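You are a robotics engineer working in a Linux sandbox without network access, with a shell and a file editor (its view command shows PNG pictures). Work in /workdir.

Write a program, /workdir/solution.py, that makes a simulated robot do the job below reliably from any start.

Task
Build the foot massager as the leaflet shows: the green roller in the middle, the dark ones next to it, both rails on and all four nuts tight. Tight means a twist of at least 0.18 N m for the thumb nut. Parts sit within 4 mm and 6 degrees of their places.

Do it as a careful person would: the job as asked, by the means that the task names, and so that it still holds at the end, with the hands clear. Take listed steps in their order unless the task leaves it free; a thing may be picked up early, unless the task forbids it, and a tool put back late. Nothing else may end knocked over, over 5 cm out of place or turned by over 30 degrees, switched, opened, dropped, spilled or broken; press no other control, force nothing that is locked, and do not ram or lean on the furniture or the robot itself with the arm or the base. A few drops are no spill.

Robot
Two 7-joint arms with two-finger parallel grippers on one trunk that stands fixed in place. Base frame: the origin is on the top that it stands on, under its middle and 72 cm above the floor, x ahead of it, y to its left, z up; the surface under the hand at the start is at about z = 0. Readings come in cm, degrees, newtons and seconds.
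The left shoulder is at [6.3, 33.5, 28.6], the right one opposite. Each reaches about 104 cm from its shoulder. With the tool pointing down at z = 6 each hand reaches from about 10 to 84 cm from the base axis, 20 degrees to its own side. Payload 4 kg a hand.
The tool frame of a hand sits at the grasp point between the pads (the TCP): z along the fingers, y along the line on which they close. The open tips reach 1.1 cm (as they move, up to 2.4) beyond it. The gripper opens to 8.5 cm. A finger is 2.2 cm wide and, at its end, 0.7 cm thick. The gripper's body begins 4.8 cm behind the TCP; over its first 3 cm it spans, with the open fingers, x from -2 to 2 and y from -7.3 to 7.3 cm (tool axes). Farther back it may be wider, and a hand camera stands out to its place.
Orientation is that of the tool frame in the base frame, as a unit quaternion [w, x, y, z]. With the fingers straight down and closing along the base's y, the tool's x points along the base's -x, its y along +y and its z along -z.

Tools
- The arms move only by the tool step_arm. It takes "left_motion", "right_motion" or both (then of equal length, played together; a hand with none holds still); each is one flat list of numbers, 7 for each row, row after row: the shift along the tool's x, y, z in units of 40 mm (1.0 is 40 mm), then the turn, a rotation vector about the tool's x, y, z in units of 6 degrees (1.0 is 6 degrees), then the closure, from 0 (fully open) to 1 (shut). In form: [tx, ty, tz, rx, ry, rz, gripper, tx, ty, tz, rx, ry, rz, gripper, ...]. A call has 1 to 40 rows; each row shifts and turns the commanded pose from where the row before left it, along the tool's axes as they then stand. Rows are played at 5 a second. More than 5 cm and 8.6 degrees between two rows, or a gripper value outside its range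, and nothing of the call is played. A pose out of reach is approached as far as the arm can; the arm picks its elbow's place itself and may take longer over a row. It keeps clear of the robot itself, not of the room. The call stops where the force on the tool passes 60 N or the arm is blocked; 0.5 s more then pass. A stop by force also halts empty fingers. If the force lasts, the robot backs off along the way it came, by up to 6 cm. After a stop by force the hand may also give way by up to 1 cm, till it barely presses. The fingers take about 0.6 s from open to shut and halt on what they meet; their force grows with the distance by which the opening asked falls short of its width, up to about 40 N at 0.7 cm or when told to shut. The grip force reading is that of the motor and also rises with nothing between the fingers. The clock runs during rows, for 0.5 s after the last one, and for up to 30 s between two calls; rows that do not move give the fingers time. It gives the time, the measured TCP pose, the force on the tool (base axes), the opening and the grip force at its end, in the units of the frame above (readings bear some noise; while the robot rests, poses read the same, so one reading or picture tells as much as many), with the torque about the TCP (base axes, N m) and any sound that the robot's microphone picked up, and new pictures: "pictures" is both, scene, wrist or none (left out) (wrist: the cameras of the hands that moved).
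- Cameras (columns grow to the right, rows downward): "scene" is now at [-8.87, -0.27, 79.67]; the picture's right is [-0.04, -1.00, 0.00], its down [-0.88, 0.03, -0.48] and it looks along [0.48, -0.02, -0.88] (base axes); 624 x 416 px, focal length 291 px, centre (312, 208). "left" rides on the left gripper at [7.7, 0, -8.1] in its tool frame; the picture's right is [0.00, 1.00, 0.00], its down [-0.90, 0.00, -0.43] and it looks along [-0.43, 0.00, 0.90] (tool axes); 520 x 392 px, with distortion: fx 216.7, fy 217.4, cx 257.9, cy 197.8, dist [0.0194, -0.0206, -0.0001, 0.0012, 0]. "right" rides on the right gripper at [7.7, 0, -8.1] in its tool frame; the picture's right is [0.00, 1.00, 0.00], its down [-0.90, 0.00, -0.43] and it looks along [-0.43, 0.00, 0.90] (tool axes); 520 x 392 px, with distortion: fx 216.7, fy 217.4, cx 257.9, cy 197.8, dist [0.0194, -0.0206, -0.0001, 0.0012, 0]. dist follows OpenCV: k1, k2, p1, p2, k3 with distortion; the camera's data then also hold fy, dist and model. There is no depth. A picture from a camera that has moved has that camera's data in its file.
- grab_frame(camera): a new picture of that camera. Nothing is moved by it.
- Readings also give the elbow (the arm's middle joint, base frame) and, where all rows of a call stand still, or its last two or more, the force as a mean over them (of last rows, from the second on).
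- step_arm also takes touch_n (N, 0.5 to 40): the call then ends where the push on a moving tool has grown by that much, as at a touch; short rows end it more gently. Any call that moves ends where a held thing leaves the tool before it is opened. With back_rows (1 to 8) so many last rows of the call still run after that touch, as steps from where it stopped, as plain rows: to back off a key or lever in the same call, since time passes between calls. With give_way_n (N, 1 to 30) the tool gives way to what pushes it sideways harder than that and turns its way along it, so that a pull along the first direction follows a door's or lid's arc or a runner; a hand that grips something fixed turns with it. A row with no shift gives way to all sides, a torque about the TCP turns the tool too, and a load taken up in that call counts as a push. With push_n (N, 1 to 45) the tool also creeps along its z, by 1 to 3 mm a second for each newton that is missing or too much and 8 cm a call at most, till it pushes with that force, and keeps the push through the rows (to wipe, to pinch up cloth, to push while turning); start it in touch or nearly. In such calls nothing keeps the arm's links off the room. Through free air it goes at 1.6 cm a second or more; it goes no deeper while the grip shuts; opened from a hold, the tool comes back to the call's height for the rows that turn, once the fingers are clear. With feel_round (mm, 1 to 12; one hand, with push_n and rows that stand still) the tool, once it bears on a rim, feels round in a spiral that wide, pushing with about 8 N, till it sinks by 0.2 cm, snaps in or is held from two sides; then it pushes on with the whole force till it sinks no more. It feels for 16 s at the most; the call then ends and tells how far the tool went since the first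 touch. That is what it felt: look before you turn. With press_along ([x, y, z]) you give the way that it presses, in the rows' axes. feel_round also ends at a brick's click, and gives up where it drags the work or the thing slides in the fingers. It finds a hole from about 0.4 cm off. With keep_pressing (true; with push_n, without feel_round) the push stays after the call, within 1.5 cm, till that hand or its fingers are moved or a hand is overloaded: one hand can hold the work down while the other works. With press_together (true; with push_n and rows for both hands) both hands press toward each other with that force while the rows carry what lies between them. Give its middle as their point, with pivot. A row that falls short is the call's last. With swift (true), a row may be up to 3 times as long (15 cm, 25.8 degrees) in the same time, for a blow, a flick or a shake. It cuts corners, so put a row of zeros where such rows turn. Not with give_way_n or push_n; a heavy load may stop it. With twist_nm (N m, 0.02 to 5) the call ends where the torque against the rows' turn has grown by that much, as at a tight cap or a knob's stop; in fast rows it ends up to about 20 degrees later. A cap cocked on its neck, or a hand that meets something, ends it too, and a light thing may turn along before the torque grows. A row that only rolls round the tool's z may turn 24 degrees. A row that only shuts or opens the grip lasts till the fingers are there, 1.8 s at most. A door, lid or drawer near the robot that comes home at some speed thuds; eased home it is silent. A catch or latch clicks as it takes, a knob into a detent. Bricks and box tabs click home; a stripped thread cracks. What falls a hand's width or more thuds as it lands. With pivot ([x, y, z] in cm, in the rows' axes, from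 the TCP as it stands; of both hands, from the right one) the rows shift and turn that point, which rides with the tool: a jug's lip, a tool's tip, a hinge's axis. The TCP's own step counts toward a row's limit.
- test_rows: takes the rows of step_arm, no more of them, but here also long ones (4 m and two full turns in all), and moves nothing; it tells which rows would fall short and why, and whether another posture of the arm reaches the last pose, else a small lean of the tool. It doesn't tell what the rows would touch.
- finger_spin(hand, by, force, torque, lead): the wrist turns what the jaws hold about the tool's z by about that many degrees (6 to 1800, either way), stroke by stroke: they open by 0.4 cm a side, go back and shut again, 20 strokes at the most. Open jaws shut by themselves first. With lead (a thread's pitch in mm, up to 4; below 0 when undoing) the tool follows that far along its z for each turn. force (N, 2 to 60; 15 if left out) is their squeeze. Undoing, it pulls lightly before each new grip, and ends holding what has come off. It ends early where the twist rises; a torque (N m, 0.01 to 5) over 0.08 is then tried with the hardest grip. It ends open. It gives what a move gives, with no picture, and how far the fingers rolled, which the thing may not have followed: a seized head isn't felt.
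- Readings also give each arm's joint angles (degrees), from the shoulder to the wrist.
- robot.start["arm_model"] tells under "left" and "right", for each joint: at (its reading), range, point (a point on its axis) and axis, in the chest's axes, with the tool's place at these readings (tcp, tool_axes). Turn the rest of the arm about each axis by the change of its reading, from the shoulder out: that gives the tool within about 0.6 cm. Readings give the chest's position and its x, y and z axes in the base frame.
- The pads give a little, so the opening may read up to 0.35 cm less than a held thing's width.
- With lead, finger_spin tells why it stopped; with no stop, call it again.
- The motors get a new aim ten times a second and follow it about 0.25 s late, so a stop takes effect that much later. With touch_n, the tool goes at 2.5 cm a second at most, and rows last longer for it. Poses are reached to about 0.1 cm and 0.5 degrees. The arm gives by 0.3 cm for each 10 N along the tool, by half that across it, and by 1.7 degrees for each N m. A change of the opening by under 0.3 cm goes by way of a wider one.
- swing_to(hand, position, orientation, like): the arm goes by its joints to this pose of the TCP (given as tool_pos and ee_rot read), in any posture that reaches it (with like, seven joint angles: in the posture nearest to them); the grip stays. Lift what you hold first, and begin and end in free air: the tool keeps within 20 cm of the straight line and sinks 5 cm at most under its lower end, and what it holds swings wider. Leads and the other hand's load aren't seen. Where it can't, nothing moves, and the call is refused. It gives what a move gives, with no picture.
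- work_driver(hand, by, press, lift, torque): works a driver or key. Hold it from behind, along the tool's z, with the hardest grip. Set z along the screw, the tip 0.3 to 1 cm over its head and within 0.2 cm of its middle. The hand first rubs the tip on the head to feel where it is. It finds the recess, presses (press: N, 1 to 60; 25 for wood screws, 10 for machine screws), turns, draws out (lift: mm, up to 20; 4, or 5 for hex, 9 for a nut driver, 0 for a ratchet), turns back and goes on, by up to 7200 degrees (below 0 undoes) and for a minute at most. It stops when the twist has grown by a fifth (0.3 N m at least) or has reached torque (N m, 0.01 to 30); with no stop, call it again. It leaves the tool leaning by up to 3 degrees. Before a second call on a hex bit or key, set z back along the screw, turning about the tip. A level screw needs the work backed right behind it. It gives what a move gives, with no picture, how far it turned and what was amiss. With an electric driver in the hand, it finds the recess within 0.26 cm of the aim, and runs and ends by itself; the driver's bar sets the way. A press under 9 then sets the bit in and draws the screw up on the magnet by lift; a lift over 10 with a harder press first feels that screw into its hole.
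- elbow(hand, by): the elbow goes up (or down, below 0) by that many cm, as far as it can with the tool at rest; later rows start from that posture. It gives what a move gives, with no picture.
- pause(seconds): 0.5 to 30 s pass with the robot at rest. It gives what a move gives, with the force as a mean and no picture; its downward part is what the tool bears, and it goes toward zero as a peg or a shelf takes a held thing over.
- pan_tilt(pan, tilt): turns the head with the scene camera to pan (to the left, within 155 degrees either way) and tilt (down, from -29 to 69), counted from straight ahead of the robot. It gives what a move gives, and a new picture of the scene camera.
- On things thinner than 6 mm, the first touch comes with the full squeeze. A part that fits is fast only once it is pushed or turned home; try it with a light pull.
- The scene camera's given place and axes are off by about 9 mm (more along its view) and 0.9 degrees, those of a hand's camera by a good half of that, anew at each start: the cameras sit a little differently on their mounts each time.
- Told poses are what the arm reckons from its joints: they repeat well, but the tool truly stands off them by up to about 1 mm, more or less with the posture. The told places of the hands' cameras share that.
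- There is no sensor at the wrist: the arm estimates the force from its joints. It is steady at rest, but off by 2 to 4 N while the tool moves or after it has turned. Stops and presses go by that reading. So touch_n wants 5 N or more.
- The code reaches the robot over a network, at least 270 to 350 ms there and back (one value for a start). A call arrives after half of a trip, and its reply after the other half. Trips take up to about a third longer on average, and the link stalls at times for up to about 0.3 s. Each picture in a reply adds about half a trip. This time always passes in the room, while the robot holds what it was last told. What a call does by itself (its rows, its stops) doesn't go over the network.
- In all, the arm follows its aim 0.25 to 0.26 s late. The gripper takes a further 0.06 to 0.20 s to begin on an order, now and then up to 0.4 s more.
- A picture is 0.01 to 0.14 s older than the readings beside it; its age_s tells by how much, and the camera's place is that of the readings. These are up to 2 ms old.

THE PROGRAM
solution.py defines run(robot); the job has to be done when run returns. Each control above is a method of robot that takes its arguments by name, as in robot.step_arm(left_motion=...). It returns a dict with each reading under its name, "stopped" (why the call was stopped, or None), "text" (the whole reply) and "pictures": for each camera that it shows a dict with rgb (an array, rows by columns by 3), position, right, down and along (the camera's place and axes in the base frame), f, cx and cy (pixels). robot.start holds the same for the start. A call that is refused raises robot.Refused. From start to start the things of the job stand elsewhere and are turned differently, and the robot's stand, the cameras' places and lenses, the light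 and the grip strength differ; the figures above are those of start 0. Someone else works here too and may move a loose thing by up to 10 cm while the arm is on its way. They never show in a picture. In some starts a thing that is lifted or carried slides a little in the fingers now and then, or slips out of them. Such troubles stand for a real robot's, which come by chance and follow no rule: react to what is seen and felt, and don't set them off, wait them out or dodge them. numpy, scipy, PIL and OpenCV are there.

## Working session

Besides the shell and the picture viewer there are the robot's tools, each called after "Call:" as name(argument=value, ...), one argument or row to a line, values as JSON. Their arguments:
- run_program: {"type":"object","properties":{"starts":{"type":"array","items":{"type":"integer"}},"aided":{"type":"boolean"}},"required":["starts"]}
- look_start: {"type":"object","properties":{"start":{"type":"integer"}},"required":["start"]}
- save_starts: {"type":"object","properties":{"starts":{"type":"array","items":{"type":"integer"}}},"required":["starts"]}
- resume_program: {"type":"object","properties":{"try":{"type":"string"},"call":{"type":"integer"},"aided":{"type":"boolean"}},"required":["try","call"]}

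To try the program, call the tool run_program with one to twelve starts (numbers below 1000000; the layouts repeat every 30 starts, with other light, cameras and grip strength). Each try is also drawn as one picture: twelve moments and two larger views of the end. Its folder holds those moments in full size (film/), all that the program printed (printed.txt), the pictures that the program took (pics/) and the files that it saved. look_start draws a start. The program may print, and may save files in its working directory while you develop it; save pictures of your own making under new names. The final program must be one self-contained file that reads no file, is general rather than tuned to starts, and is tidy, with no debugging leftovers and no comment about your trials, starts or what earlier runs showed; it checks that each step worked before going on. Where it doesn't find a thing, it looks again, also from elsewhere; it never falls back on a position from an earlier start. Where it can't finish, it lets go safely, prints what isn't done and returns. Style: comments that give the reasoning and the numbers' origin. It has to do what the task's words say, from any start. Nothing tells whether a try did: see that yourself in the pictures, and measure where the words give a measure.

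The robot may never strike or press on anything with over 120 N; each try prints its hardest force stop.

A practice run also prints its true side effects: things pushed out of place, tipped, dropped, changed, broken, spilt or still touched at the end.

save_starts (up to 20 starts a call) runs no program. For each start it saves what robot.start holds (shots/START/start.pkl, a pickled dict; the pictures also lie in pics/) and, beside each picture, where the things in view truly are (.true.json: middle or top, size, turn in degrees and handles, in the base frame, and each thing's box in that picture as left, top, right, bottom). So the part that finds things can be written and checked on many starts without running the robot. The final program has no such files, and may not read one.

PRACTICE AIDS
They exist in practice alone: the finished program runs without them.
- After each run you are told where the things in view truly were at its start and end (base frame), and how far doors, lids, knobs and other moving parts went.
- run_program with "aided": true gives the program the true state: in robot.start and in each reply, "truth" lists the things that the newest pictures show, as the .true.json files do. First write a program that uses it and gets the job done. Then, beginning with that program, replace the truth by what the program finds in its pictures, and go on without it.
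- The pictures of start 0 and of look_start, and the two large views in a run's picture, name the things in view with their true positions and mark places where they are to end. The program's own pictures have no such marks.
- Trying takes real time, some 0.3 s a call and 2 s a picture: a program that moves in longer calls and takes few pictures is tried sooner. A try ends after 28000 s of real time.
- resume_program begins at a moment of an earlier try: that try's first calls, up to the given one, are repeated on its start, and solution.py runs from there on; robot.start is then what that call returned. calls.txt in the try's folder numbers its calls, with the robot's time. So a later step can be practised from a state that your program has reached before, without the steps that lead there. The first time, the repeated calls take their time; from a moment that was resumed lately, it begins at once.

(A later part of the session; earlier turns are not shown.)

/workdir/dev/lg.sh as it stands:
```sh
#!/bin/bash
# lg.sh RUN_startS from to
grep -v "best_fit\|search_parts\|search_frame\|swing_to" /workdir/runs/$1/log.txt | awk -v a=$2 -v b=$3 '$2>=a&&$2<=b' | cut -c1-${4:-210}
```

Call:
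run_program(
  starts=[100,111,115,99,104,92,95,98,113,116,110,108],
  aided=true,
)

```text
start 100: the program ran to its end; ended at 1324 s after 256 calls; force stops 0; side effects: none; picture: runs/022_start100/film.png
truly, at the start (base frame, cm): massager frame middle [27.1, -1.6, 3.5], turned -103.0 degrees; ribbed roller middle [35.0, 34.4, 2.9], turned -90.0 degrees; toothed roller middle [35.0, 28.2, 2.9], turned -90.0 degrees; ribbed roller middle [35.0, 22.0, 2.9], turned -90.0 degrees; cover rail middle [31.0, 41.5, 2.2], turned 0.0 degrees; toothed roller middle [35.0, -22.0, 2.9], turned -90.0 degrees; jade roller middle [35.0, -28.2, 2.9], turned -90.0 degrees; cover rail middle [28.7, -50.9, 1.1], turned 34.0 degrees; thumb nut middle [21.0, 23.0, 1.4], turned -90.0 degrees; thumb nut middle [21.0, 31.0, 1.4], turned -90.0 degrees; thumb nut middle [21.0, -23.0, 1.4], turned -90.0 degrees; thumb nut middle [24.6, -35.3, 1.4], turned 13.0 degrees; odds and ends drawer middle [62.7, -13.8, 30.4], slid to 0.0 (shut 0.0, open 9.0); spare batteries drawer middle [62.7, -13.8, 37.0], slid to 0.0 (shut 0.0, open 9.0); rubber bands drawer middle [62.7, -4.6, 30.4], slid to 0.0 (shut 0.0, open 9.0); hose washers drawer middle [62.7, -4.6, 37.0], slid to 0.0 (shut 0.0, open 9.0)
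truly, at the end (base frame, cm): massager frame middle [27.1, -1.6, 3.5], turned -103.0 degrees; ribbed roller middle [28.4, 3.9, 4.0], turned -103.0 degrees; toothed roller middle [29.6, 9.4, 4.0], turned -103.0 degrees; ribbed roller middle [25.9, -7.0, 4.0], turned -103.0 degrees; cover rail middle [34.4, -3.2, 5.2], turned -103.0 degrees; toothed roller middle [24.7, -12.5, 4.0], turned -103.0 degrees; jade roller middle [27.2, -1.5, 4.0], turned -103.0 degrees; cover rail middle [19.9, 0.1, 5.2], turned 77.0 degrees; thumb nut middle [32.5, -11.4, 6.6], turned 167.0 degrees; thumb nut middle [21.7, 8.3, 6.6], turned -112.0 degrees; thumb nut middle [36.2, 5.0, 6.6], turned -50.0 degrees; thumb nut middle [18.0, -8.1, 6.6], turned -20.0 degrees; flat batteries drawer middle [62.7, 13.8, 30.4], slid to 0.0 (shut 0.0, open 9.0); coat buttons drawer middle [62.7, 13.8, 37.0], slid to 0.0 (shut 0.0, open 9.0); odds and ends drawer middle [62.7, -13.8, 30.4], slid to 0.0 (shut 0.0, open 9.0); spare batteries drawer middle [62.7, -13.8, 37.0], slid to 0.0 (shut 0.0, open 9.0)
truly, parts that move: odds and ends drawer slides from 0 (shut) to 90 (open) mm: 0 at the start, 0 to 0 on the way, 0 at the end; spare batteries drawer slides from 0 (shut) to 90 (open) mm: 0 at the start, 0 to 0 on the way, 0 at the end; rubber bands drawer slides from 0 (shut) to 90 (open) mm: 0 at the start, 0 to 0 on the way, 0 at the end; hose washers drawer slides from 0 (shut) to 90 (open) mm: 0 at the start, 0 to 0 on the way, 0 at the end; flat batteries drawer slides from 0 (shut) to 90 (open) mm: 0 at the start, 0 to 0 on the way, 0 at the end; coat buttons drawer slides from 0 (shut) to 90 (open) mm: 0 at the start, 0 to 0 on the way, 0 at the end; spare pegs drawer slides from 0 (shut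) to 90 (open) mm: 0 at the start, 0 to 0 on the way, 0 at the end
1323 The foot massager is built.

start 111: the program ran to its end; ended at 1333 s after 263 calls; force stops 0; side effects: none; picture: runs/022_start111/film.png
truly, at the start (base frame, cm): massager frame middle [28.5, 0.0, 3.5], turned -90.0 degrees; ribbed roller middle [35.0, 34.4, 2.9], turned -90.0 degrees; toothed roller middle [35.0, 28.2, 2.9], turned -90.0 degrees; ribbed roller middle [35.0, 22.0, 2.9], turned -90.0 degrees; cover rail middle [29.9, 42.4, 2.2], turned 175.0 degrees; toothed roller middle [35.0, -22.0, 2.9], turned -90.0 degrees; jade roller middle [35.0, -28.2, 2.9], turned -90.0 degrees; cover rail middle [39.1, -44.7, 1.5], turned 126.0 degrees; thumb nut middle [21.0, 23.0, 1.4], turned -90.0 degrees; thumb nut middle [21.0, 31.0, 1.4], turned -90.0 degrees; thumb nut middle [22.4, -17.0, 0.9], turned -99.0 degrees; thumb nut middle [24.4, -36.4, 1.4], turned -145.0 degrees; flat batteries drawer middle [62.7, 13.8, 30.4], slid to 0.0 (shut 0.0, open 9.0); hose washers drawer middle [62.7, -4.6, 37.0], slid to 0.0 (shut 0.0, open 9.0); coat buttons drawer middle [62.7, 13.8, 37.0], slid to 0.0 (shut 0.0, open 9.0); rubber bands drawer middle [62.7, -4.6, 30.4], slid to 0.0 (shut 0.0, open 9.0)
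truly, at the end (base frame, cm): massager frame middle [28.4, -0.1, 3.5], turned -89.0 degrees; ribbed roller middle [28.4, 5.5, 4.0], turned -89.0 degrees; toothed roller middle [28.3, 11.1, 4.0], turned -89.0 degrees; ribbed roller middle [28.5, -5.7, 4.0], turned -89.0 degrees; cover rail middle [35.9, 0.0, 5.2], turned 91.0 degrees; toothed roller middle [28.6, -11.3, 4.0], turned -89.0 degrees; jade roller middle [28.4, -0.1, 4.0], turned -89.0 degrees; cover rail middle [21.0, -0.2, 5.2], turned -89.0 degrees; thumb nut middle [35.9, -8.4, 6.6], turned 179.0 degrees; thumb nut middle [20.9, 8.3, 6.6], turned -89.0 degrees; thumb nut middle [35.7, 8.4, 6.6], turned -32.0 degrees; thumb nut middle [21.1, -8.5, 6.6], turned -155.0 degrees; flat batteries drawer middle [62.7, 13.8, 30.4], slid to 0.0 (shut 0.0, open 9.0); odds and ends drawer middle [62.7, -13.8, 30.4], slid to 0.0 (shut 0.0, open 9.0); coat buttons drawer middle [62.7, 13.8, 37.0], slid to 0.0 (shut 0.0, open 9.0); spare batteries drawer middle [62.7, -13.8, 37.0], slid to 0.0 (shut 0.0, open 9.0)
truly, parts that move: flat batteries drawer slides from 0 (shut) to 90 (open) mm: 0 at the start, 0 to 0 on the way, 0 at the end; hose washers drawer slides from 0 (shut) to 90 (open) mm: 0 at the start, 0 to 0 on the way, 0 at the end; coat buttons drawer slides from 0 (shut) to 90 (open) mm: 0 at the start, 0 to 0 on the way, 0 at the end; rubber bands drawer slides from 0 (shut) to 90 (open) mm: 0 at the start, 0 to 0 on the way, 0 at the end; spare pegs drawer slides from 0 (shut) to 90 (open) mm: 0 at the start, 0 to 0 on the way, 0 at the end; odds and ends drawer slides from 0 (shut) to 90 (open) mm: 0 at the start, 0 to 0 on the way, 0 at the end; spare batteries drawer slides from 0 (shut) to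 90 (open) mm: 0 at the start, 0 to 0 on the way, 0 at the end
1332 The foot massager is built.

start 115: the program ran to its end; ended at 1373 s after 266 calls; force stops 0; side effects: none; picture: runs/022_start115/film.png
truly, at the start (base frame, cm): massager frame middle [27.1, -1.2, 3.5], turned -90.0 degrees; ribbed roller middle [35.0, 34.4, 2.9], turned -90.0 degrees; toothed roller middle [35.0, 28.2, 2.9], turned -90.0 degrees; ribbed roller middle [35.0, 22.0, 2.9], turned -90.0 degrees; cover rail middle [31.0, 41.5, 2.2], turned 0.0 degrees; toothed roller middle [39.7, -13.4, 2.3], turned 2.0 degrees; jade roller middle [38.8, -31.0, 2.2], turned 39.0 degrees; cover rail middle [31.0, -41.5, 2.2], turned 0.0 degrees; thumb nut middle [19.0, 20.0, 1.4], turned -136.0 degrees; thumb nut middle [21.0, 31.0, 1.4], turned -90.0 degrees; thumb nut middle [25.2, -23.4, 1.4], turned -17.0 degrees; thumb nut middle [25.3, -36.0, 1.4], turned 159.0 degrees; rechargeable battery middle [59.2, 15.5, 31.5], turned 90.0 degrees; flat batteries drawer middle [62.7, 13.8, 30.4], slid to 0.0 (shut 0.0, open 9.0); odds and ends drawer middle [62.7, -13.8, 30.4], slid to 0.0 (shut 0.0, open 9.0); coat buttons drawer middle [62.7, 13.8, 37.0], slid to 0.0 (shut 0.0, open 9.0)
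truly, at the end (base frame, cm): massager frame middle [27.0, -1.2, 3.5], turned -90.0 degrees; ribbed roller middle [27.1, 4.4, 4.0], turned -90.0 degrees; toothed roller middle [27.1, 10.0, 4.0], turned -90.0 degrees; ribbed roller middle [27.1, -6.8, 4.0], turned -90.0 degrees; cover rail middle [19.7, -1.2, 5.2], turned -90.0 degrees; toothed roller middle [27.1, -12.4, 4.0], turned -90.0 degrees; jade roller middle [27.1, -1.2, 4.0], turned 90.0 degrees; cover rail middle [34.5, -1.1, 5.2], turned 90.0 degrees; thumb nut middle [19.7, -9.6, 6.6], turned 127.0 degrees; thumb nut middle [19.6, 7.2, 6.6], turned -95.0 degrees; thumb nut middle [34.4, 7.2, 6.6], turned -46.0 degrees; thumb nut middle [34.5, -9.6, 6.6], turned 149.0 degrees; flat batteries drawer middle [62.7, 13.8, 30.4], slid to 0.0 (shut 0.0, open 9.0); odds and ends drawer middle [62.7, -13.8, 30.4], slid to 0.0 (shut 0.0, open 9.0); coat buttons drawer middle [62.7, 13.8, 37.0], slid to 0.0 (shut 0.0, open 9.0); spare batteries drawer middle [62.7, -13.8, 37.0], slid to 0.0 (shut 0.0, open 9.0)
truly, parts that move: flat batteries drawer slides from 0 (shut) to 90 (open) mm: 0 at the start, 0 to 0 on the way, 0 at the end; odds and ends drawer slides from 0 (shut) to 90 (open) mm: 0 at the start, 0 to 0 on the way, 0 at the end; coat buttons drawer slides from 0 (shut) to 90 (open) mm: 0 at the start, 0 to 0 on the way, 0 at the end; spare batteries drawer slides from 0 (shut) to 90 (open) mm: 0 at the start, 0 to 0 on the way, 0 at the end; spare pegs drawer slides from 0 (shut) to 90 (open) mm: 0 at the start, 0 to 0 on the way, 0 at the end; rubber bands drawer slides from 0 (shut) to 90 (open) mm: 0 at the start, 0 to 0 on the way, 0 at the end
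648 Trying again: the nut is not where it seemed to be.
1372 The foot massager is built.

start 99: the program ran to its end; ended at 1300 s after 254 calls; force stops 0; side effects: none; picture: runs/022_start99/film.png
truly, at the start (base frame, cm): massager frame middle [28.5, 0.0, 3.5], turned -90.0 degrees; ribbed roller middle [35.0, 34.4, 2.9], turned -90.0 degrees; toothed roller middle [35.0, 28.2, 2.9], turned -90.0 degrees; ribbed roller middle [35.0, 22.0, 2.9], turned -90.0 degrees; cover rail middle [31.0, 41.5, 2.2], turned 0.0 degrees; toothed roller middle [35.0, -22.0, 2.9], turned -90.0 degrees; jade roller middle [35.0, -28.2, 2.9], turned -90.0 degrees; cover rail middle [36.6, -35.3, 1.3], turned 179.0 degrees; thumb nut middle [21.0, 23.0, 1.4], turned -90.0 degrees; thumb nut middle [21.0, 31.0, 1.4], turned -90.0 degrees; thumb nut middle [26.9, -17.0, 0.9], turned 141.0 degrees; thumb nut middle [20.7, -25.8, 1.4], turned 79.0 degrees; rubber bands drawer middle [62.7, -4.6, 30.4], slid to 0.0 (shut 0.0, open 9.0); odds and ends drawer middle [62.7, -13.8, 30.4], slid to 0.0 (shut 0.0, open 9.0); hose washers drawer middle [62.7, -4.6, 37.0], slid to 0.0 (shut 0.0, open 9.0); foot massager leaflet middle [55.9, 0.0, 13.3], turned -90.0 degrees
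truly, at the end (base frame, cm): massager frame middle [28.4, 0.0, 3.5], turned -90.0 degrees; ribbed roller middle [28.5, 5.5, 4.0], turned -90.0 degrees; toothed roller middle [28.5, 11.1, 4.0], turned -90.0 degrees; ribbed roller middle [28.5, -5.6, 4.0], turned -90.0 degrees; cover rail middle [21.0, -0.1, 5.2], turned -90.0 degrees; toothed roller middle [28.5, -11.2, 4.0], turned -90.0 degrees; jade roller middle [28.5, 0.0, 4.0], turned -90.0 degrees; cover rail middle [35.9, 0.0, 5.2], turned -90.0 degrees; thumb nut middle [21.0, -8.4, 6.6], turned 179.0 degrees; thumb nut middle [21.0, 8.4, 6.6], turned -97.0 degrees; thumb nut middle [35.8, -8.4, 6.6], turned 32.0 degrees; thumb nut middle [35.8, 8.4, 6.6], turned 10.0 degrees; odds and ends drawer middle [62.7, -13.8, 30.4], slid to 0.0 (shut 0.0, open 9.0); flat batteries drawer middle [62.7, 13.8, 30.4], slid to 0.0 (shut 0.0, open 9.0); spare batteries drawer middle [62.7, -13.8, 37.0], slid to 0.0 (shut 0.0, open 9.0); coat buttons drawer middle [62.7, 13.8, 37.0], slid to 0.0 (shut 0.0, open 9.0)
truly, parts that move: rubber bands drawer slides from 0 (shut) to 90 (open) mm: 0 at the start, 0 to 0 on the way, 0 at the end; odds and ends drawer slides from 0 (shut) to 90 (open) mm: 0 at the start, 0 to 0 on the way, 0 at the end; hose washers drawer slides from 0 (shut) to 90 (open) mm: 0 at the start, 0 to 0 on the way, 0 at the end; flat batteries drawer slides from 0 (shut) to 90 (open) mm: 0 at the start, 0 to 0 on the way, 0 at the end; coat buttons drawer slides from 0 (shut) to 90 (open) mm: 0 at the start, 0 to 0 on the way, 0 at the end; spare batteries drawer slides from 0 (shut) to 90 (open) mm: 0 at the start, 0 to 0 on the way, 0 at the end; spare pegs drawer slides from 0 (shut) to 90 (open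) mm: 0 at the start, 0 to 0 on the way, 0 at the end
1300 The foot massager is built.

start 104: the program ran to its end; ended at 1393 s after 287 calls; force stops 0; side effects: none; picture: runs/022_start104/film.png
truly, at the start (base frame, cm): massager frame middle [36.9, 4.2, 3.5], turned -89.0 degrees; ribbed roller middle [40.0, 39.4, 2.9], turned -90.0 degrees; toothed roller middle [40.0, 33.2, 2.9], turned -90.0 degrees; ribbed roller middle [40.0, 27.0, 2.9], turned -90.0 degrees; cover rail middle [38.4, 46.0, 2.2], turned 2.0 degrees; toothed roller middle [40.0, -17.0, 2.9], turned -90.0 degrees; jade roller middle [40.0, -23.2, 2.9], turned -90.0 degrees; cover rail middle [40.7, -40.1, 1.5], turned 83.0 degrees; thumb nut middle [26.0, 28.0, 1.4], turned -90.0 degrees; thumb nut middle [26.0, 36.0, 1.4], turned -90.0 degrees; thumb nut middle [28.1, -16.8, 1.4], turned -36.0 degrees; thumb nut middle [26.5, -21.7, 1.4], turned -11.0 degrees; odds and ends drawer middle [67.7, -8.8, 30.4], slid to 0.0 (shut 0.0, open 9.0); rubber bands drawer middle [67.7, 0.4, 30.4], slid to 0.0 (shut 0.0, open 9.0); spare batteries drawer middle [67.7, -8.8, 37.0], slid to 0.0 (shut 0.0, open 9.0); hose washers drawer middle [67.7, 0.4, 37.0], slid to 0.0 (shut 0.0, open 9.0)
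truly, at the end (base frame, cm): massager frame middle [37.0, 4.2, 3.5], turned -90.0 degrees; ribbed roller middle [37.0, 9.8, 4.0], turned -90.0 degrees; toothed roller middle [37.0, 15.4, 4.0], turned -90.0 degrees; ribbed roller middle [37.1, -1.4, 4.0], turned -90.0 degrees; cover rail middle [44.5, 4.2, 5.2], turned -90.0 degrees; toothed roller middle [37.1, -7.0, 4.0], turned -90.0 degrees; jade roller middle [37.1, 4.2, 4.0], turned -90.0 degrees; cover rail middle [29.5, 4.1, 5.2], turned -90.0 degrees; thumb nut middle [44.3, 12.6, 6.6], turned 179.0 degrees; thumb nut middle [29.5, 12.5, 6.6], turned -112.0 degrees; thumb nut middle [44.4, -4.2, 6.6], turned -121.0 degrees; thumb nut middle [29.6, -4.3, 6.6], turned -133.0 degrees; flat batteries drawer middle [67.7, 18.8, 30.4], slid to 0.0 (shut 0.0, open 9.0); green spares tray middle [36.0, -26.5, 1.6], turned -90.0 degrees; green roller tray middle [36.0, 36.5, 1.6], turned -90.0 degrees; coat buttons drawer middle [67.7, 18.8, 37.0], slid to 0.0 (shut 0.0, open 9.0)
truly, parts that move: odds and ends drawer slides from 0 (shut) to 90 (open) mm: 0 at the start, 0 to 0 on the way, 0 at the end; rubber bands drawer slides from 0 (shut) to 90 (open) mm: 0 at the start, 0 to 0 on the way, 0 at the end; spare batteries drawer slides from 0 (shut) to 90 (open) mm: 0 at the start, 0 to 0 on the way, 0 at the end; hose washers drawer slides from 0 (shut) to 90 (open) mm: 0 at the start, 0 to 0 on the way, 0 at the end; flat batteries drawer slides from 0 (shut) to 90 (open) mm: 0 at the start, 0 to 0 on the way, 0 at the end; coat buttons drawer slides from 0 (shut) to 90 (open) mm: 0 at the start, 0 to 0 on the way, 0 at the end; spare pegs drawer slides from 0 (shut) to 90 (open) mm: 0 at the start, 0 to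 0 on the way, 0 at the end
666 Trying again: the nut did not get tight.
1392 The foot massager is built.

start 92: the program ran to its end; ended at 1353 s after 265 calls; force stops 0; side effects: none; picture: runs/022_start92/film.png
truly, at the start (base frame, cm): massager frame middle [28.5, -10.0, 3.5], turned -90.0 degrees; ribbed roller middle [35.0, 24.4, 2.9], turned -90.0 degrees; toothed roller middle [35.0, 18.2, 2.9], turned -90.0 degrees; ribbed roller middle [35.0, 12.0, 2.9], turned -90.0 degrees; cover rail middle [31.0, 31.5, 2.2], turned 0.0 degrees; toothed roller middle [35.0, -32.0, 2.9], turned -90.0 degrees; jade roller middle [43.9, -42.4, 2.7], turned -45.0 degrees; cover rail middle [31.0, -51.5, 2.2], turned 0.0 degrees; thumb nut middle [21.0, 13.0, 1.4], turned -90.0 degrees; thumb nut middle [21.0, 21.0, 1.4], turned -90.0 degrees; thumb nut middle [24.8, -26.8, 0.9], turned -72.0 degrees; thumb nut middle [24.3, -44.3, 1.4], turned -176.0 degrees; odds and ends drawer middle [62.7, -23.8, 30.4], slid to 0.0 (shut 0.0, open 9.0); flat batteries drawer middle [62.7, 3.8, 30.4], slid to 0.0 (shut 0.0, open 9.0); spare batteries drawer middle [62.7, -23.8, 37.0], slid to 0.0 (shut 0.0, open 9.0); coat buttons drawer middle [62.7, 3.8, 37.0], slid to 0.0 (shut 0.0, open 9.0)
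truly, at the end (base frame, cm): massager frame middle [28.5, -9.9, 3.5], turned -90.0 degrees; ribbed roller middle [28.6, -4.4, 4.0], turned -90.0 degrees; toothed roller middle [28.6, 1.2, 4.0], turned -90.0 degrees; ribbed roller middle [28.6, -15.6, 4.0], turned -90.0 degrees; cover rail middle [21.1, -9.9, 5.2], turned -90.0 degrees; toothed roller middle [28.6, -21.1, 4.0], turned -90.0 degrees; jade roller middle [28.6, -10.0, 4.0], turned -90.0 degrees; cover rail middle [36.0, -9.9, 5.2], turned 90.0 degrees; thumb nut middle [35.9, -1.6, 6.6], turned -44.0 degrees; thumb nut middle [21.1, -18.3, 6.6], turned -69.0 degrees; thumb nut middle [21.1, -1.5, 6.6], turned 0.0 degrees; thumb nut middle [35.9, -18.4, 6.6], turned -172.0 degrees; flat batteries drawer middle [62.7, 3.8, 30.4], slid to 0.0 (shut 0.0, open 9.0); odds and ends drawer middle [62.7, -23.8, 30.4], slid to 0.0 (shut 0.0, open 9.0); coat buttons drawer middle [62.7, 3.8, 37.0], slid to 0.0 (shut 0.0, open 9.0); spare batteries drawer middle [62.7, -23.8, 37.0], slid to 0.0 (shut 0.0, open 9.0)
truly, parts that move: odds and ends drawer slides from 0 (shut) to 90 (open) mm: 0 at the start, 0 to 0 on the way, 0 at the end; flat batteries drawer slides from 0 (shut) to 90 (open) mm: 0 at the start, 0 to 0 on the way, 0 at the end; spare batteries drawer slides from 0 (shut) to 90 (open) mm: 0 at the start, 0 to 0 on the way, 0 at the end; coat buttons drawer slides from 0 (shut) to 90 (open) mm: 0 at the start, 0 to 0 on the way, 0 at the end; rubber bands drawer slides from 0 (shut) to 90 (open) mm: 0 at the start, 0 to 0 on the way, 0 at the end; hose washers drawer slides from 0 (shut) to 90 (open) mm: 0 at the start, 0 to 0 on the way, 0 at the end; spare pegs drawer slides from 0 (shut)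 to 90 (open) mm: 0 at the start, 0 to 0 on the way, 0 at the end
1353 The foot massager is built.

start 95: the program ran to its end; ended at 1358 s after 266 calls; force stops 0; side effects: none; picture: runs/022_start95/film.png
truly, at the start (base frame, cm): massager frame middle [32.1, 9.6, 3.5], turned -95.0 degrees; ribbed roller middle [35.0, 44.4, 2.9], turned -90.0 degrees; toothed roller middle [35.0, 38.2, 2.9], turned -90.0 degrees; ribbed roller middle [35.0, 32.0, 2.9], turned -90.0 degrees; cover rail middle [31.0, 51.5, 2.2], turned 0.0 degrees; toothed roller middle [35.0, -12.0, 2.9], turned -90.0 degrees; jade roller middle [35.0, -18.2, 2.9], turned -90.0 degrees; cover rail middle [26.8, -36.1, 1.4], turned 89.0 degrees; thumb nut middle [21.0, 33.0, 1.4], turned -90.0 degrees; thumb nut middle [21.0, 41.0, 1.4], turned -90.0 degrees; thumb nut middle [12.8, -2.5, 0.9], turned -21.0 degrees; thumb nut middle [23.6, -19.6, 1.4], turned 75.0 degrees; odds and ends drawer middle [62.7, -3.8, 30.4], slid to 0.0 (shut 0.0, open 9.0); rubber bands drawer middle [62.7, 5.4, 30.4], slid to 0.0 (shut 0.0, open 9.0); spare batteries drawer middle [62.7, -3.8, 37.0], slid to 0.0 (shut 0.0, open 9.0); hose washers drawer middle [62.7, 5.4, 37.0], slid to 0.0 (shut 0.0, open 9.0)
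truly, at the end (base frame, cm): massager frame middle [32.2, 9.6, 3.5], turned -95.0 degrees; ribbed roller middle [32.8, 15.1, 4.0], turned -95.0 degrees; toothed roller middle [33.3, 20.7, 4.0], turned -95.0 degrees; ribbed roller middle [31.7, 4.0, 4.0], turned -95.0 degrees; cover rail middle [39.6, 8.8, 5.2], turned -95.0 degrees; toothed roller middle [31.2, -1.6, 4.0], turned -95.0 degrees; jade roller middle [32.3, 9.6, 4.0], turned -95.0 degrees; cover rail middle [24.8, 10.3, 5.2], turned -95.0 degrees; thumb nut middle [24.1, 1.9, 6.6], turned -156.0 degrees; thumb nut middle [25.6, 18.6, 6.6], turned -139.0 degrees; thumb nut middle [40.3, 17.2, 6.6], turned 33.0 degrees; thumb nut middle [38.8, 0.5, 6.6], turned -5.0 degrees; odds and ends drawer middle [62.7, -3.8, 30.4], slid to 0.0 (shut 0.0, open 9.0); flat batteries drawer middle [62.7, 23.8, 30.4], slid to 0.0 (shut 0.0, open 9.0); spare batteries drawer middle [62.7, -3.8, 37.0], slid to 0.0 (shut 0.0, open 9.0); coat buttons drawer middle [62.7, 23.8, 37.0], slid to 0.0 (shut 0.0, open 9.0)
truly, parts that move: odds and ends drawer slides from 0 (shut) to 90 (open) mm: 0 at the start, 0 to 0 on the way, 0 at the end; rubber bands drawer slides from 0 (shut) to 90 (open) mm: 0 at the start, 0 to 0 on the way, 0 at the end; spare batteries drawer slides from 0 (shut) to 90 (open) mm: 0 at the start, 0 to 0 on the way, 0 at the end; hose washers drawer slides from 0 (shut) to 90 (open) mm: 0 at the start, 0 to 0 on the way, 0 at the end; flat batteries drawer slides from 0 (shut) to 90 (open) mm: 0 at the start, 0 to 0 on the way, 0 at the end; coat buttons drawer slides from 0 (shut) to 90 (open) mm: 0 at the start, 0 to 0 on the way, 0 at the end; spare pegs drawer slides from 0 (shut) to 90 (open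) mm: 0 at the start, 0 to 0 on the way, 0 at the end; tap washers drawer slides from 0 (shut) to 90 (open) mm: 0 at the start, 0 to 0 on the way, 0 at the end
1357 The foot massager is built.

start 98: the program ran to its end; ended at 1355 s after 260 calls; force stops 0; side effects: none; picture: runs/022_start98/film.png
truly, at the start (base frame, cm): massager frame middle [33.5, -5.0, 3.5], turned -90.0 degrees; ribbed roller middle [40.0, 29.4, 2.9], turned -90.0 degrees; toothed roller middle [40.0, 23.2, 2.9], turned -90.0 degrees; ribbed roller middle [40.0, 17.0, 2.9], turned -90.0 degrees; cover rail middle [36.0, 36.5, 2.2], turned 0.0 degrees; toothed roller middle [35.3, -20.6, 1.7], turned 89.0 degrees; jade roller middle [37.0, -35.5, 2.2], turned 118.0 degrees; cover rail middle [36.7, -51.9, 1.4], turned 157.0 degrees; thumb nut middle [26.0, 18.0, 1.4], turned -90.0 degrees; thumb nut middle [26.0, 26.0, 1.4], turned -90.0 degrees; thumb nut middle [25.9, -31.5, 1.4], turned -179.0 degrees; thumb nut middle [23.5, -37.5, 1.4], turned -162.0 degrees; odds and ends drawer middle [67.7, -18.8, 30.4], slid to 0.0 (shut 0.0, open 9.0); rubber bands drawer middle [67.7, -9.6, 30.4], slid to 0.0 (shut 0.0, open 9.0); foot massager leaflet middle [60.9, -5.0, 13.3], turned -90.0 degrees; hose washers drawer middle [67.7, -9.6, 37.0], slid to 0.0 (shut 0.0, open 9.0)
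truly, at the end (base frame, cm): massager frame middle [33.5, -5.1, 3.5], turned -90.0 degrees; ribbed roller middle [33.5, 0.5, 4.0], turned -90.0 degrees; toothed roller middle [33.5, 6.1, 4.0], turned -90.0 degrees; ribbed roller middle [33.6, -10.7, 4.0], turned -90.0 degrees; cover rail middle [26.1, -5.2, 5.2], turned -90.0 degrees; toothed roller middle [33.6, -16.3, 4.0], turned 90.0 degrees; jade roller middle [33.6, -5.1, 4.0], turned 90.0 degrees; cover rail middle [41.0, -5.2, 5.2], turned -90.0 degrees; thumb nut middle [40.9, 3.3, 6.6], turned -66.0 degrees; thumb nut middle [40.9, -13.5, 6.6], turned 178.0 degrees; thumb nut middle [26.1, 3.3, 6.6], turned -137.0 degrees; thumb nut middle [26.1, -13.5, 6.6], turned -178.0 degrees; green roller tray middle [36.0, 26.5, 1.6], turned -90.0 degrees; green spares tray middle [36.0, -36.5, 1.6], turned -90.0 degrees; odds and ends drawer middle [67.7, -18.8, 30.4], slid to 0.0 (shut 0.0, open 9.0); flat batteries drawer middle [67.7, 8.8, 30.4], slid to 0.0 (shut 0.0, open 9.0)
truly, parts that move: odds and ends drawer slides from 0 (shut) to 90 (open) mm: 0 at the start, 0 to 0 on the way, 0 at the end; rubber bands drawer slides from 0 (shut) to 90 (open) mm: 0 at the start, 0 to 0 on the way, 0 at the end; hose washers drawer slides from 0 (shut) to 90 (open) mm: 0 at the start, 0 to 0 on the way, 0 at the end; flat batteries drawer slides from 0 (shut) to 90 (open) mm: 0 at the start, 0 to 0 on the way, 0 at the end; coat buttons drawer slides from 0 (shut) to 90 (open) mm: 0 at the start, 0 to 0 on the way, 0 at the end; spare pegs drawer slides from 0 (shut) to 90 (open) mm: 0 at the start, 0 to 0 on the way, 0 at the end
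1354 The foot massager is built.

start 113: the program ran to its end; ended at 1352 s after 266 calls; force stops 0; side effects: none; picture: runs/022_start113/film.png
truly, at the start (base frame, cm): massager frame middle [35.4, -6.4, 3.5], turned -82.0 degrees; ribbed roller middle [40.0, 29.4, 2.9], turned -90.0 degrees; toothed roller middle [40.0, 23.2, 2.9], turned -90.0 degrees; ribbed roller middle [40.0, 17.0, 2.9], turned -90.0 degrees; cover rail middle [36.0, 36.5, 2.2], turned 0.0 degrees; toothed roller middle [40.0, -27.0, 2.9], turned -90.0 degrees; jade roller middle [40.0, -33.2, 2.9], turned -90.0 degrees; cover rail middle [37.5, -47.6, 1.4], turned -153.0 degrees; thumb nut middle [24.8, 12.5, 1.1], turned 62.0 degrees; thumb nut middle [26.0, 26.0, 1.4], turned -90.0 degrees; thumb nut middle [19.0, -21.7, 0.9], turned 151.0 degrees; thumb nut middle [27.6, -29.1, 1.4], turned 151.0 degrees; odds and ends drawer middle [67.7, -18.8, 30.4], slid to 0.0 (shut 0.0, open 9.0); spare batteries drawer middle [67.7, -18.8, 37.0], slid to 0.0 (shut 0.0, open 9.0); rubber bands drawer middle [67.7, -9.6, 30.4], slid to 0.0 (shut 0.0, open 9.0); hose washers drawer middle [67.7, -9.6, 37.0], slid to 0.0 (shut 0.0, open 9.0)
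truly, at the end (base frame, cm): massager frame middle [35.3, -6.4, 3.5], turned -83.0 degrees; ribbed roller middle [34.7, -0.9, 4.0], turned -83.0 degrees; toothed roller middle [33.9, 4.7, 4.0], turned -83.0 degrees; ribbed roller middle [36.1, -12.0, 4.0], turned -83.0 degrees; cover rail middle [42.7, -5.4, 5.2], turned -83.0 degrees; toothed roller middle [36.8, -17.5, 4.0], turned -83.0 degrees; jade roller middle [35.4, -6.4, 4.0], turned -83.0 degrees; cover rail middle [27.9, -7.3, 5.2], turned -83.0 degrees; thumb nut middle [29.1, -15.7, 6.6], turned 96.0 degrees; thumb nut middle [43.7, -13.8, 6.6], turned -171.0 degrees; thumb nut middle [41.6, 2.9, 6.6], turned -150.0 degrees; thumb nut middle [26.9, 1.0, 6.6], turned -165.0 degrees; green roller tray middle [36.0, 26.5, 1.6], turned -90.0 degrees; green spares tray middle [36.0, -36.5, 1.6], turned -90.0 degrees; flat batteries drawer middle [67.7, 8.8, 30.4], slid to 0.0 (shut 0.0, open 9.0); coat buttons drawer middle [67.7, 8.8, 37.0], slid to 0.0 (shut 0.0, open 9.0)
truly, parts that move: odds and ends drawer slides from 0 (shut) to 90 (open) mm: 0 at the start, 0 to 0 on the way, 0 at the end; spare batteries drawer slides from 0 (shut) to 90 (open) mm: 0 at the start, 0 to 0 on the way, 0 at the end; rubber bands drawer slides from 0 (shut) to 90 (open) mm: 0 at the start, 0 to 0 on the way, 0 at the end; hose washers drawer slides from 0 (shut) to 90 (open) mm: 0 at the start, 0 to 0 on the way, 0 at the end; flat batteries drawer slides from 0 (shut) to 90 (open) mm: 0 at the start, 0 to 0 on the way, 0 at the end; coat buttons drawer slides from 0 (shut) to 90 (open) mm: 0 at the start, 0 to 0 on the way, 0 at the end; spare pegs drawer slides from 0 (shut) to 90 (open) mm: 0 at the start, 0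 to 0 on the way, 0 at the end
1351 The foot massager is built.

start 116: the program ran to its end; ended at 1355 s after 264 calls; force stops 0; side effects: none; picture: runs/022_start116/film.png
truly, at the start (base frame, cm): massager frame middle [32.8, -0.2, 3.5], turned -88.0 degrees; ribbed roller middle [40.0, 34.4, 2.9], turned -90.0 degrees; toothed roller middle [40.0, 28.2, 2.9], turned -90.0 degrees; ribbed roller middle [40.0, 22.0, 2.9], turned -90.0 degrees; cover rail middle [32.3, 43.0, 1.7], turned 171.0 degrees; toothed roller middle [40.0, -22.0, 2.9], turned -90.0 degrees; jade roller middle [40.0, -28.2, 2.9], turned -90.0 degrees; cover rail middle [36.1, -37.8, 1.6], turned -169.0 degrees; thumb nut middle [23.9, 20.2, 1.4], turned -17.0 degrees; thumb nut middle [26.0, 31.0, 1.4], turned -90.0 degrees; thumb nut middle [12.0, -7.9, 0.9], turned -152.0 degrees; thumb nut middle [24.4, -28.5, 1.4], turned -35.0 degrees; odds and ends drawer middle [67.7, -13.8, 30.4], slid to 0.0 (shut 0.0, open 9.0); spare batteries drawer middle [67.7, -13.8, 37.0], slid to 0.0 (shut 0.0, open 9.0); rubber bands drawer middle [67.7, -4.6, 30.4], slid to 0.0 (shut 0.0, open 9.0); hose washers drawer middle [67.7, -4.6, 37.0], slid to 0.0 (shut 0.0, open 9.0)
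truly, at the end (base frame, cm): massager frame middle [32.7, -0.1, 3.5], turned -88.0 degrees; ribbed roller middle [32.6, 5.5, 4.0], turned -88.0 degrees; toothed roller middle [32.4, 11.1, 4.0], turned -88.0 degrees; ribbed roller middle [32.9, -5.7, 4.0], turned -88.0 degrees; cover rail middle [25.2, -0.3, 5.2], turned -88.0 degrees; toothed roller middle [33.1, -11.3, 4.0], turned -88.0 degrees; jade roller middle [32.8, -0.1, 4.0], turned -88.0 degrees; cover rail middle [40.2, 0.1, 5.2], turned -88.0 degrees; thumb nut middle [25.5, -8.8, 6.6], turned -112.0 degrees; thumb nut middle [39.9, 8.5, 6.6], turned -112.0 degrees; thumb nut middle [40.3, -8.3, 6.6], turned 110.0 degrees; thumb nut middle [25.1, 8.0, 6.6], turned -45.0 degrees; green roller tray middle [36.0, 31.5, 1.6], turned -90.0 degrees; green spares tray middle [36.0, -31.5, 1.6], turned -90.0 degrees; flat batteries drawer middle [67.7, 13.8, 30.4], slid to 0.0 (shut 0.0, open 9.0); odds and ends drawer middle [67.7, -13.8, 30.4], slid to 0.0 (shut 0.0, open 9.0)
truly, parts that move: odds and ends drawer slides from 0 (shut) to 90 (open) mm: 0 at the start, 0 to 0 on the way, 0 at the end; spare batteries drawer slides from 0 (shut) to 90 (open) mm: 0 at the start, 0 to 0 on the way, 0 at the end; rubber bands drawer slides from 0 (shut) to 90 (open) mm: 0 at the start, 0 to 0 on the way, 0 at the end; hose washers drawer slides from 0 (shut) to 90 (open) mm: 0 at the start, 0 to 0 on the way, 0 at the end; flat batteries drawer slides from 0 (shut) to 90 (open) mm: 0 at the start, 0 to 0 on the way, 0 at the end; coat buttons drawer slides from 0 (shut) to 90 (open) mm: 0 at the start, 0 to 0 on the way, 0 at the end; spare pegs drawer slides from 0 (shut) to 90 (open) mm: 0 at the start, 0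 to 0 on the way, 0 at the end
1354 The foot massager is built.

start 110: the program ran to its end; ended at 1339 s after 262 calls; force stops 0; side effects: none; picture: runs/022_start110/film.png
truly, at the start (base frame, cm): massager frame middle [28.5, 0.0, 3.5], turned -90.0 degrees; ribbed roller middle [35.0, 34.4, 2.9], turned -90.0 degrees; toothed roller middle [35.0, 28.2, 2.9], turned -90.0 degrees; ribbed roller middle [35.0, 22.0, 2.9], turned -90.0 degrees; cover rail middle [31.0, 41.5, 2.2], turned 0.0 degrees; toothed roller middle [35.0, -22.0, 2.9], turned -90.0 degrees; jade roller middle [35.0, -28.2, 2.9], turned -90.0 degrees; cover rail middle [39.6, -40.5, 2.0], turned 149.0 degrees; thumb nut middle [21.0, 23.0, 1.4], turned -90.0 degrees; thumb nut middle [21.0, 31.0, 1.4], turned -90.0 degrees; thumb nut middle [21.5, -16.9, 0.9], turned 44.0 degrees; thumb nut middle [23.0, -28.2, 1.4], turned 110.0 degrees; odds and ends drawer middle [62.7, -13.8, 30.4], slid to 0.0 (shut 0.0, open 9.0); rubber bands drawer middle [62.7, -4.6, 30.4], slid to 0.0 (shut 0.0, open 9.0); hose washers drawer middle [62.7, -4.6, 37.0], slid to 0.0 (shut 0.0, open 9.0); spare pegs drawer middle [62.7, 4.6, 30.4], slid to 0.0 (shut 0.0, open 9.0)
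truly, at the end (base frame, cm): massager frame middle [28.5, 0.0, 3.5], turned -90.0 degrees; ribbed roller middle [28.5, 5.5, 4.0], turned -90.0 degrees; toothed roller middle [28.5, 11.1, 4.0], turned -90.0 degrees; ribbed roller middle [28.6, -5.6, 4.0], turned -90.0 degrees; cover rail middle [36.0, 0.0, 5.2], turned -90.0 degrees; toothed roller middle [28.6, -11.2, 4.0], turned -90.0 degrees; jade roller middle [28.6, 0.0, 4.0], turned -90.0 degrees; cover rail middle [21.1, -0.1, 5.2], turned -90.0 degrees; thumb nut middle [35.9, -8.4, 6.6], turned -179.0 degrees; thumb nut middle [21.1, -8.4, 6.6], turned -90.0 degrees; thumb nut middle [35.9, 8.4, 6.6], turned 110.0 degrees; thumb nut middle [21.1, 8.4, 6.6], turned -134.0 degrees; odds and ends drawer middle [62.7, -13.8, 30.4], slid to 0.0 (shut 0.0, open 9.0); flat batteries drawer middle [62.7, 13.8, 30.4], slid to 0.0 (shut 0.0, open 9.0); spare batteries drawer middle [62.7, -13.8, 37.0], slid to 0.0 (shut 0.0, open 9.0); coat buttons drawer middle [62.7, 13.8, 37.0], slid to 0.0 (shut 0.0, open 9.0)
truly, parts that move: odds and ends drawer slides from 0 (shut) to 90 (open) mm: 0 at the start, 0 to 0 on the way, 0 at the end; rubber bands drawer slides from 0 (shut) to 90 (open) mm: 0 at the start, 0 to 0 on the way, 0 at the end; hose washers drawer slides from 0 (shut) to 90 (open) mm: 0 at the start, 0 to 0 on the way, 0 at the end; spare pegs drawer slides from 0 (shut) to 90 (open) mm: 0 at the start, 0 to 0 on the way, 0 at the end; flat batteries drawer slides from 0 (shut) to 90 (open) mm: 0 at the start, 0 to 0 on the way, 0 at the end; coat buttons drawer slides from 0 (shut) to 90 (open) mm: 0 at the start, 0 to 0 on the way, 0 at the end; spare batteries drawer slides from 0 (shut) to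 90 (open) mm: 0 at the start, 0 to 0 on the way, 0 at the end
1338 The foot massager is built.

start 108: the program ran to its end; ended at 1380 s after 278 calls; force stops 0; side effects: none; picture: runs/022_start108/film.png
truly, at the start (base frame, cm): massager frame middle [32.1, -0.1, 3.5], turned -92.0 degrees; ribbed roller middle [40.0, 34.4, 2.9], turned -90.0 degrees; toothed roller middle [40.0, 28.2, 2.9], turned -90.0 degrees; ribbed roller middle [40.0, 22.0, 2.9], turned -90.0 degrees; cover rail middle [36.0, 41.5, 2.2], turned 0.0 degrees; toothed roller middle [40.0, -22.0, 2.9], turned -90.0 degrees; jade roller middle [40.0, -28.2, 2.9], turned -90.0 degrees; cover rail middle [43.6, -42.1, 1.9], turned -25.0 degrees; thumb nut middle [25.1, 20.6, 1.4], turned -2.0 degrees; thumb nut middle [26.0, 31.0, 1.4], turned -90.0 degrees; thumb nut middle [19.3, -10.5, 0.9], turned 93.0 degrees; thumb nut middle [28.0, -23.6, 1.4], turned 115.0 degrees; odds and ends drawer middle [67.7, -13.8, 30.4], slid to 0.0 (shut 0.0, open 9.0); rubber bands drawer middle [67.7, -4.6, 30.4], slid to 0.0 (shut 0.0, open 9.0); spare batteries drawer middle [67.7, -13.8, 37.0], slid to 0.0 (shut 0.0, open 9.0); hose washers drawer middle [67.7, -4.6, 37.0], slid to 0.0 (shut 0.0, open 9.0)
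truly, at the end (base frame, cm): massager frame middle [32.1, -0.1, 3.5], turned -92.0 degrees; ribbed roller middle [32.4, 5.5, 4.0], turned -92.0 degrees; toothed roller middle [32.5, 11.1, 4.0], turned -92.0 degrees; ribbed roller middle [32.0, -5.7, 4.0], turned -92.0 degrees; cover rail middle [39.6, -0.3, 5.2], turned -92.0 degrees; toothed roller middle [31.9, -11.3, 4.0], turned -92.0 degrees; jade roller middle [32.2, -0.1, 4.0], turned -92.0 degrees; cover rail middle [24.7, 0.2, 5.2], turned 88.0 degrees; thumb nut middle [24.5, -8.3, 6.6], turned -111.0 degrees; thumb nut middle [25.0, 8.5, 6.6], turned -110.0 degrees; thumb nut middle [39.3, -8.7, 6.6], turned 70.0 degrees; thumb nut middle [39.8, 8.1, 6.6], turned 124.0 degrees; green roller tray middle [36.0, 31.5, 1.6], turned -90.0 degrees; green spares tray middle [36.0, -31.5, 1.6], turned -90.0 degrees; odds and ends drawer middle [67.7, -13.8, 30.4], slid to 0.0 (shut 0.0, open 9.0); flat batteries drawer middle [67.7, 13.8, 30.4], slid to 0.0 (shut 0.0, open 9.0)
truly, parts that move: odds and ends drawer slides from 0 (shut) to 90 (open) mm: 0 at the start, 0 to 0 on the way, 0 at the end; rubber bands drawer slides from 0 (shut) to 90 (open) mm: 0 at the start, 0 to 0 on the way, 0 at the end; spare batteries drawer slides from 0 (shut) to 90 (open) mm: 0 at the start, 0 to 0 on the way, 0 at the end; hose washers drawer slides from 0 (shut) to 90 (open) mm: 0 at the start, 0 to 0 on the way, 0 at the end; flat batteries drawer slides from 0 (shut) to 90 (open) mm: 0 at the start, 0 to 0 on the way, 0 at the end; coat buttons drawer slides from 0 (shut) to 90 (open) mm: 0 at the start, 0 to 0 on the way, 0 at the end; spare pegs drawer slides from 0 (shut) to 90 (open) mm: 0 at the start, 0 to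 0 on the way, 0 at the end
1380 The foot massager is built.
```

```bash
cd /workdir; cp solution.py /workdir/dev/solution_022.py; rm -rf src_022; cp -r src src_022; dev/lg.sh 022_start104 500 900 330 | grep -v "set_fingers\|fit_frame\|STATE\|plan \[" | head -50; echo; dev/lg.sh 022_start115 620 670 200 | grep -v "set_fingers\|fit_frame\|STATE"
```

```text
 170  547.4   CALL finger_spin {'hand': 'right', 'by': 1200, 'lead': 1.0, 'torque': 0.3} None {'fingers rolled': 900.0, 'strokes': 6} [44.51, -4.04, 8.76] [65.5, 45.0, 46.9, 97.6, -38.6, 55.3, -174.0] 3.85
 171  595.8   CALL finger_spin {'hand': 'right', 'by': 1200, 'lead': 1.0, 'torque': 0.3} the twist at the wrist rose to the torque asked for {'fingers rolled': 373.0, 'strokes': 5} [44.47, -4.05, 8.58] [39.6, 37.9, 3.8, 97.1, -2.7, 45.1, -42.6] 3.71
 174  601.3    feel [ right 0.30] -> 0.91 <44.47 -4.03 9.02 f-8.0 l0> at <44.45 -4.07 9.93 f-8.0 l0>
 175  603.0   nut_height [ right [1 1]] -> 0.01 TRUE [44.5, -4.1, 6.6] y-121.0 t0
 175  603.0  > mount_nut [] real 792 cpu 55
 178  615.2   fit_loose [nut [v54 v55]] -> <26.43 -21.68 1.33 h0.0 s0.0> TRUE [26.5, -21.7, 1.4] y-11.0 t0
 180  620.2   feel [ left] -> 0.00 <26.43 -21.68 3.44 f-75.0 l0> at <26.38 -21.71 3.52 f-74.9 l0>
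 182  623.0   > gauge_nut [ left [-1 1]] real 813 cpu 58
 183  627.6    see_load [ left v56] -> None in tool [-0.21  0.02  2.39  0.04  4.31  0.12] TRUE [44.6, 8.2, 9.0] y67.0 t1
 184  629.2    see_load [ left v57] -> None in tool [-0.23  0.05  2.39  0.04  4.35  0.11] TRUE [44.7, 8.1, 9.1] y67.0 t5
 186  633.5    feel [ left 0.25] -> 0.51 <44.72 8.20 8.18 f0.8 l4> at <44.78 8.15 8.68 f0.8 l4>
 186  633.5    height_over [ left] -> -0.30 
 188  636.6   see_load [ left v58] -> None in tool [-0.25  0.02  2.4   0.04  3.55  0.11] TRUE [44.5, 12.8, 8.8] y67.0 t5
 190  640.3   feel [ left 0.25] -> 0.62 <44.66 12.69 9.20 f0.8 l4> at <44.66 12.73 9.82 f0.8 l4>
 190  640.3   height_over [ left] -> 0.82 
 190  640.3   height_over [ left] -> 0.82 
 192  643.4  > tighten [ [-1 1]] real 843 cpu 59
 195  649.0   feel [ left] -> 0.00 <44.29 12.67 9.13 f0.7 l0> at <44.28 12.65 9.14 f0.8 l0>
 196  650.9   CALL finger_spin {'hand': 'left', 'by': 1700, 'lead': 1.0} the grip shut on nothing {'fingers rolled': 0.0, 'strokes': 0} [44.3, 12.62, 9.27] [23.4, 33.0, -6.7, 106.4, 6.0, 40.7, -34.3] 0.0
 197  653.2   CALL finger_spin {'hand': 'left', 'by': 1200, 'lead': 1.0, 'torque': 0.3} the jaws are shut, and hold nothing {'fingers rolled': 0.0, 'strokes': 0} [44.31, 12.6, 9.27] [23.4, 33.0, -6.7, 106.4, 6.0, 40.7, -34.3] 0.0
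 198  655.5   CALL finger_spin {'hand': 'left', 'by': 1200, 'lead': 1.0, 'torque': 0.3} the jaws are shut, and hold nothing {'fingers rolled': 0.0, 'strokes': 0} [44.31, 12.6, 9.27] [23.4, 33.0, -6.7, 106.4, 6.0, 40.7, -34.3] 0.0
 199  658.0   CALL finger_spin {'hand': 'left', 'by': 1200, 'lead': 1.0, 'torque': 0.3} the jaws are shut, and hold nothing {'fingers rolled': 0.0, 'strokes': 0} [44.31, 12.6, 9.27] [23.4, 33.0, -6.7, 106.4, 6.0, 40.7, -34.3] 0.0
 202  664.0    feel [ left 0.30] -> 0.25 <44.30 12.61 9.02 f0.8 l0> at <44.33 12.63 9.27 f0.8 l0>
 203  665.6   nut_height [ left [-1 1]] -> -0.65 TRUE [51.2, 13.7, 0.9] y68.0 t0
 203  665.6  PRINT Trying again: the nut did not get tight.
 203  665.6  > clear_up [] real 872 cpu 59
 205  668.9  > mount_nut [] real 875 cpu 59
 205  668.9   > survey [ nut] real 875 cpu 59
 210  695.9   fit_loose [nut [v64 v65]] -> <51.21 13.72 1.07 h0.0 s0.0> TRUE [51.2, 13.7, 0.9] y68.0 t0
 212  701.1   feel [ right] -> 0.00 <51.21 13.72 3.17 f-180.0 l0> at <51.19 13.70 3.10 f-179.9 l0>
 214  704.2   > gauge_nut [ right [1 -1]] real 919 cpu 71
 215  711.1    see_load [ right v66] -> None in tool [ 0.05 -0.02  2.07  0.11  1.44  0.12] TRUE [29.6, 0.2, 8.7] y-111.0 t0
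 217  715.0    feel [ right 0.25] -> 0.94 <29.56 0.22 7.89 f1.0 l1> at <29.60 0.22 8.83 f1.1 l1>
 217  715.0    height_over [ right] -> 0.14 
 219  718.1   see_load [ right v67] -> None in tool [-0.05 -0.    2.21  0.12  2.2   0.12] TRUE [29.4, -4.4, 8.8] y-111.0 t2
 221  721.9   feel [ right 0.25] -> 0.43 <29.74 -4.23 8.97 f0.9 l2> at <29.76 -4.24 9.40 f0.6 l2>
 221  721.9   height_over [ right] -> 0.63 
 221  721.9   height_over [ right] -> 0.63 
 223  725.3  > tighten [ [1 -1]] real 948 cpu 72
 226  730.7   feel [ right] -> 0.00 <29.63 -4.21 9.11 f0.7 l0> at <29.68 -4.22 9.07 f1.1 l0>
 227  793.6   CALL finger_spin {'hand': 'right', 'by': 1700, 'lead': 1.0} None {'fingers rolled': 890.0, 'strokes': 6} [29.59, -4.25, 8.76] [89.9, 37.7, 56.6, 119.7, -44.0, 46.3, -175.4] 3.71
 228  865.0   CALL finger_spin {'hand': 'right', 'by': 1200, 'lead': 1.0, 'torque': 0.3} None {'fingers rolled': 900.0, 'strokes': 6} [29.56, -4.25, 8.48] [88.7, 38.0, 55.7, 119.4, -44.1, 46.8, -175.2] 3.71

 174  624.4   CALL finger_spin {'hand': 'left', 'by': 1200, 'lead': 1.0, 'torque': 0.3} the twist at the wrist rose to the torque asked for {'fingers rolled': 309.0, 'strokes': 4} [34.5, 7.19, 8.55] [
 177  630.3    feel [ left 0.30] -> 0.85 <34.49 7.20 9.02 f-158.7 l1> at <34.46 7.24 9.87 f-158.7 l1>
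 178  631.9   nut_height [ left [-1 1]] -> -0.05 TRUE [34.5, 7.2, 6.6] y-47.0 t0
 178  631.9  > straighten [ left] real 869 cpu 92
 180  639.9  > mount_nut [] real 875 cpu 92
 180  639.9   plan [ nut [[-1 -1] [1 -1] [1 1]] [left right]] -> 4.7 left <21.90 30.94 3.37 f-15.2 l24> grip[ 0.9  0.   1.9 -0.  24.   0. ] w4.0 gap0.60 
 180  639.9   plan [ nut [[-1 -1] [1 -1] [1 1]] [left right]] -> 3.2 right <39.16 -41.65 3.64 f-0.0 l1> grip[0.  0.  2.4 0.  0.  0. ] w4.0 gap0.24 
 180  639.9   plan [ nut [[-1 -1] [1 -1] [1 1]] [left right]] -> 4.9 right <18.98 20.09 3.71 f90.0 l1> grip[0.  0.  2.4 0.  0.  0. ] w4.0 gap0.17 
 182  647.9   fit_loose [nut [v60 v61]] -> None TRUE [25.3, -36.0, 1.4] y159.0 t0
 182  647.9  PRINT Trying again: the nut is not where it seemed to be.
 182  647.9  > clear_up [] real 893 cpu 101
 184  656.5  > mount_nut [] real 902 cpu 101
 184  656.5   > survey [ nut] real 902 cpu 101
 186  666.8   plan [ nut [[-1 -1] [1 -1] [1 1]] [left right]] -> 5.2 right <19.05 20.03 3.82 f75.0 l1> grip[0.  0.  2.4 0.  0.  0. ] w4.0 gap0.27 
 186  666.8   plan [ nut [[-1 -1] [1 -1] [1 1]] [left right]] -> 4.2 right <25.79 -35.97 3.39 f-0.1 l14> grip[ 0.4  0.   2.1 -0.  12.   0. ] w4.0 gap0.68 
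 186  666.8   plan [ nut [[-1 -1] [1 -1] [1 1]] [left right]] -> 4.1 left <21.75 30.76 3.39 f-14.8 l20> grip[ 0.7  0.   2.  -0.  18.   0. ] w4.0 gap0.60 
```

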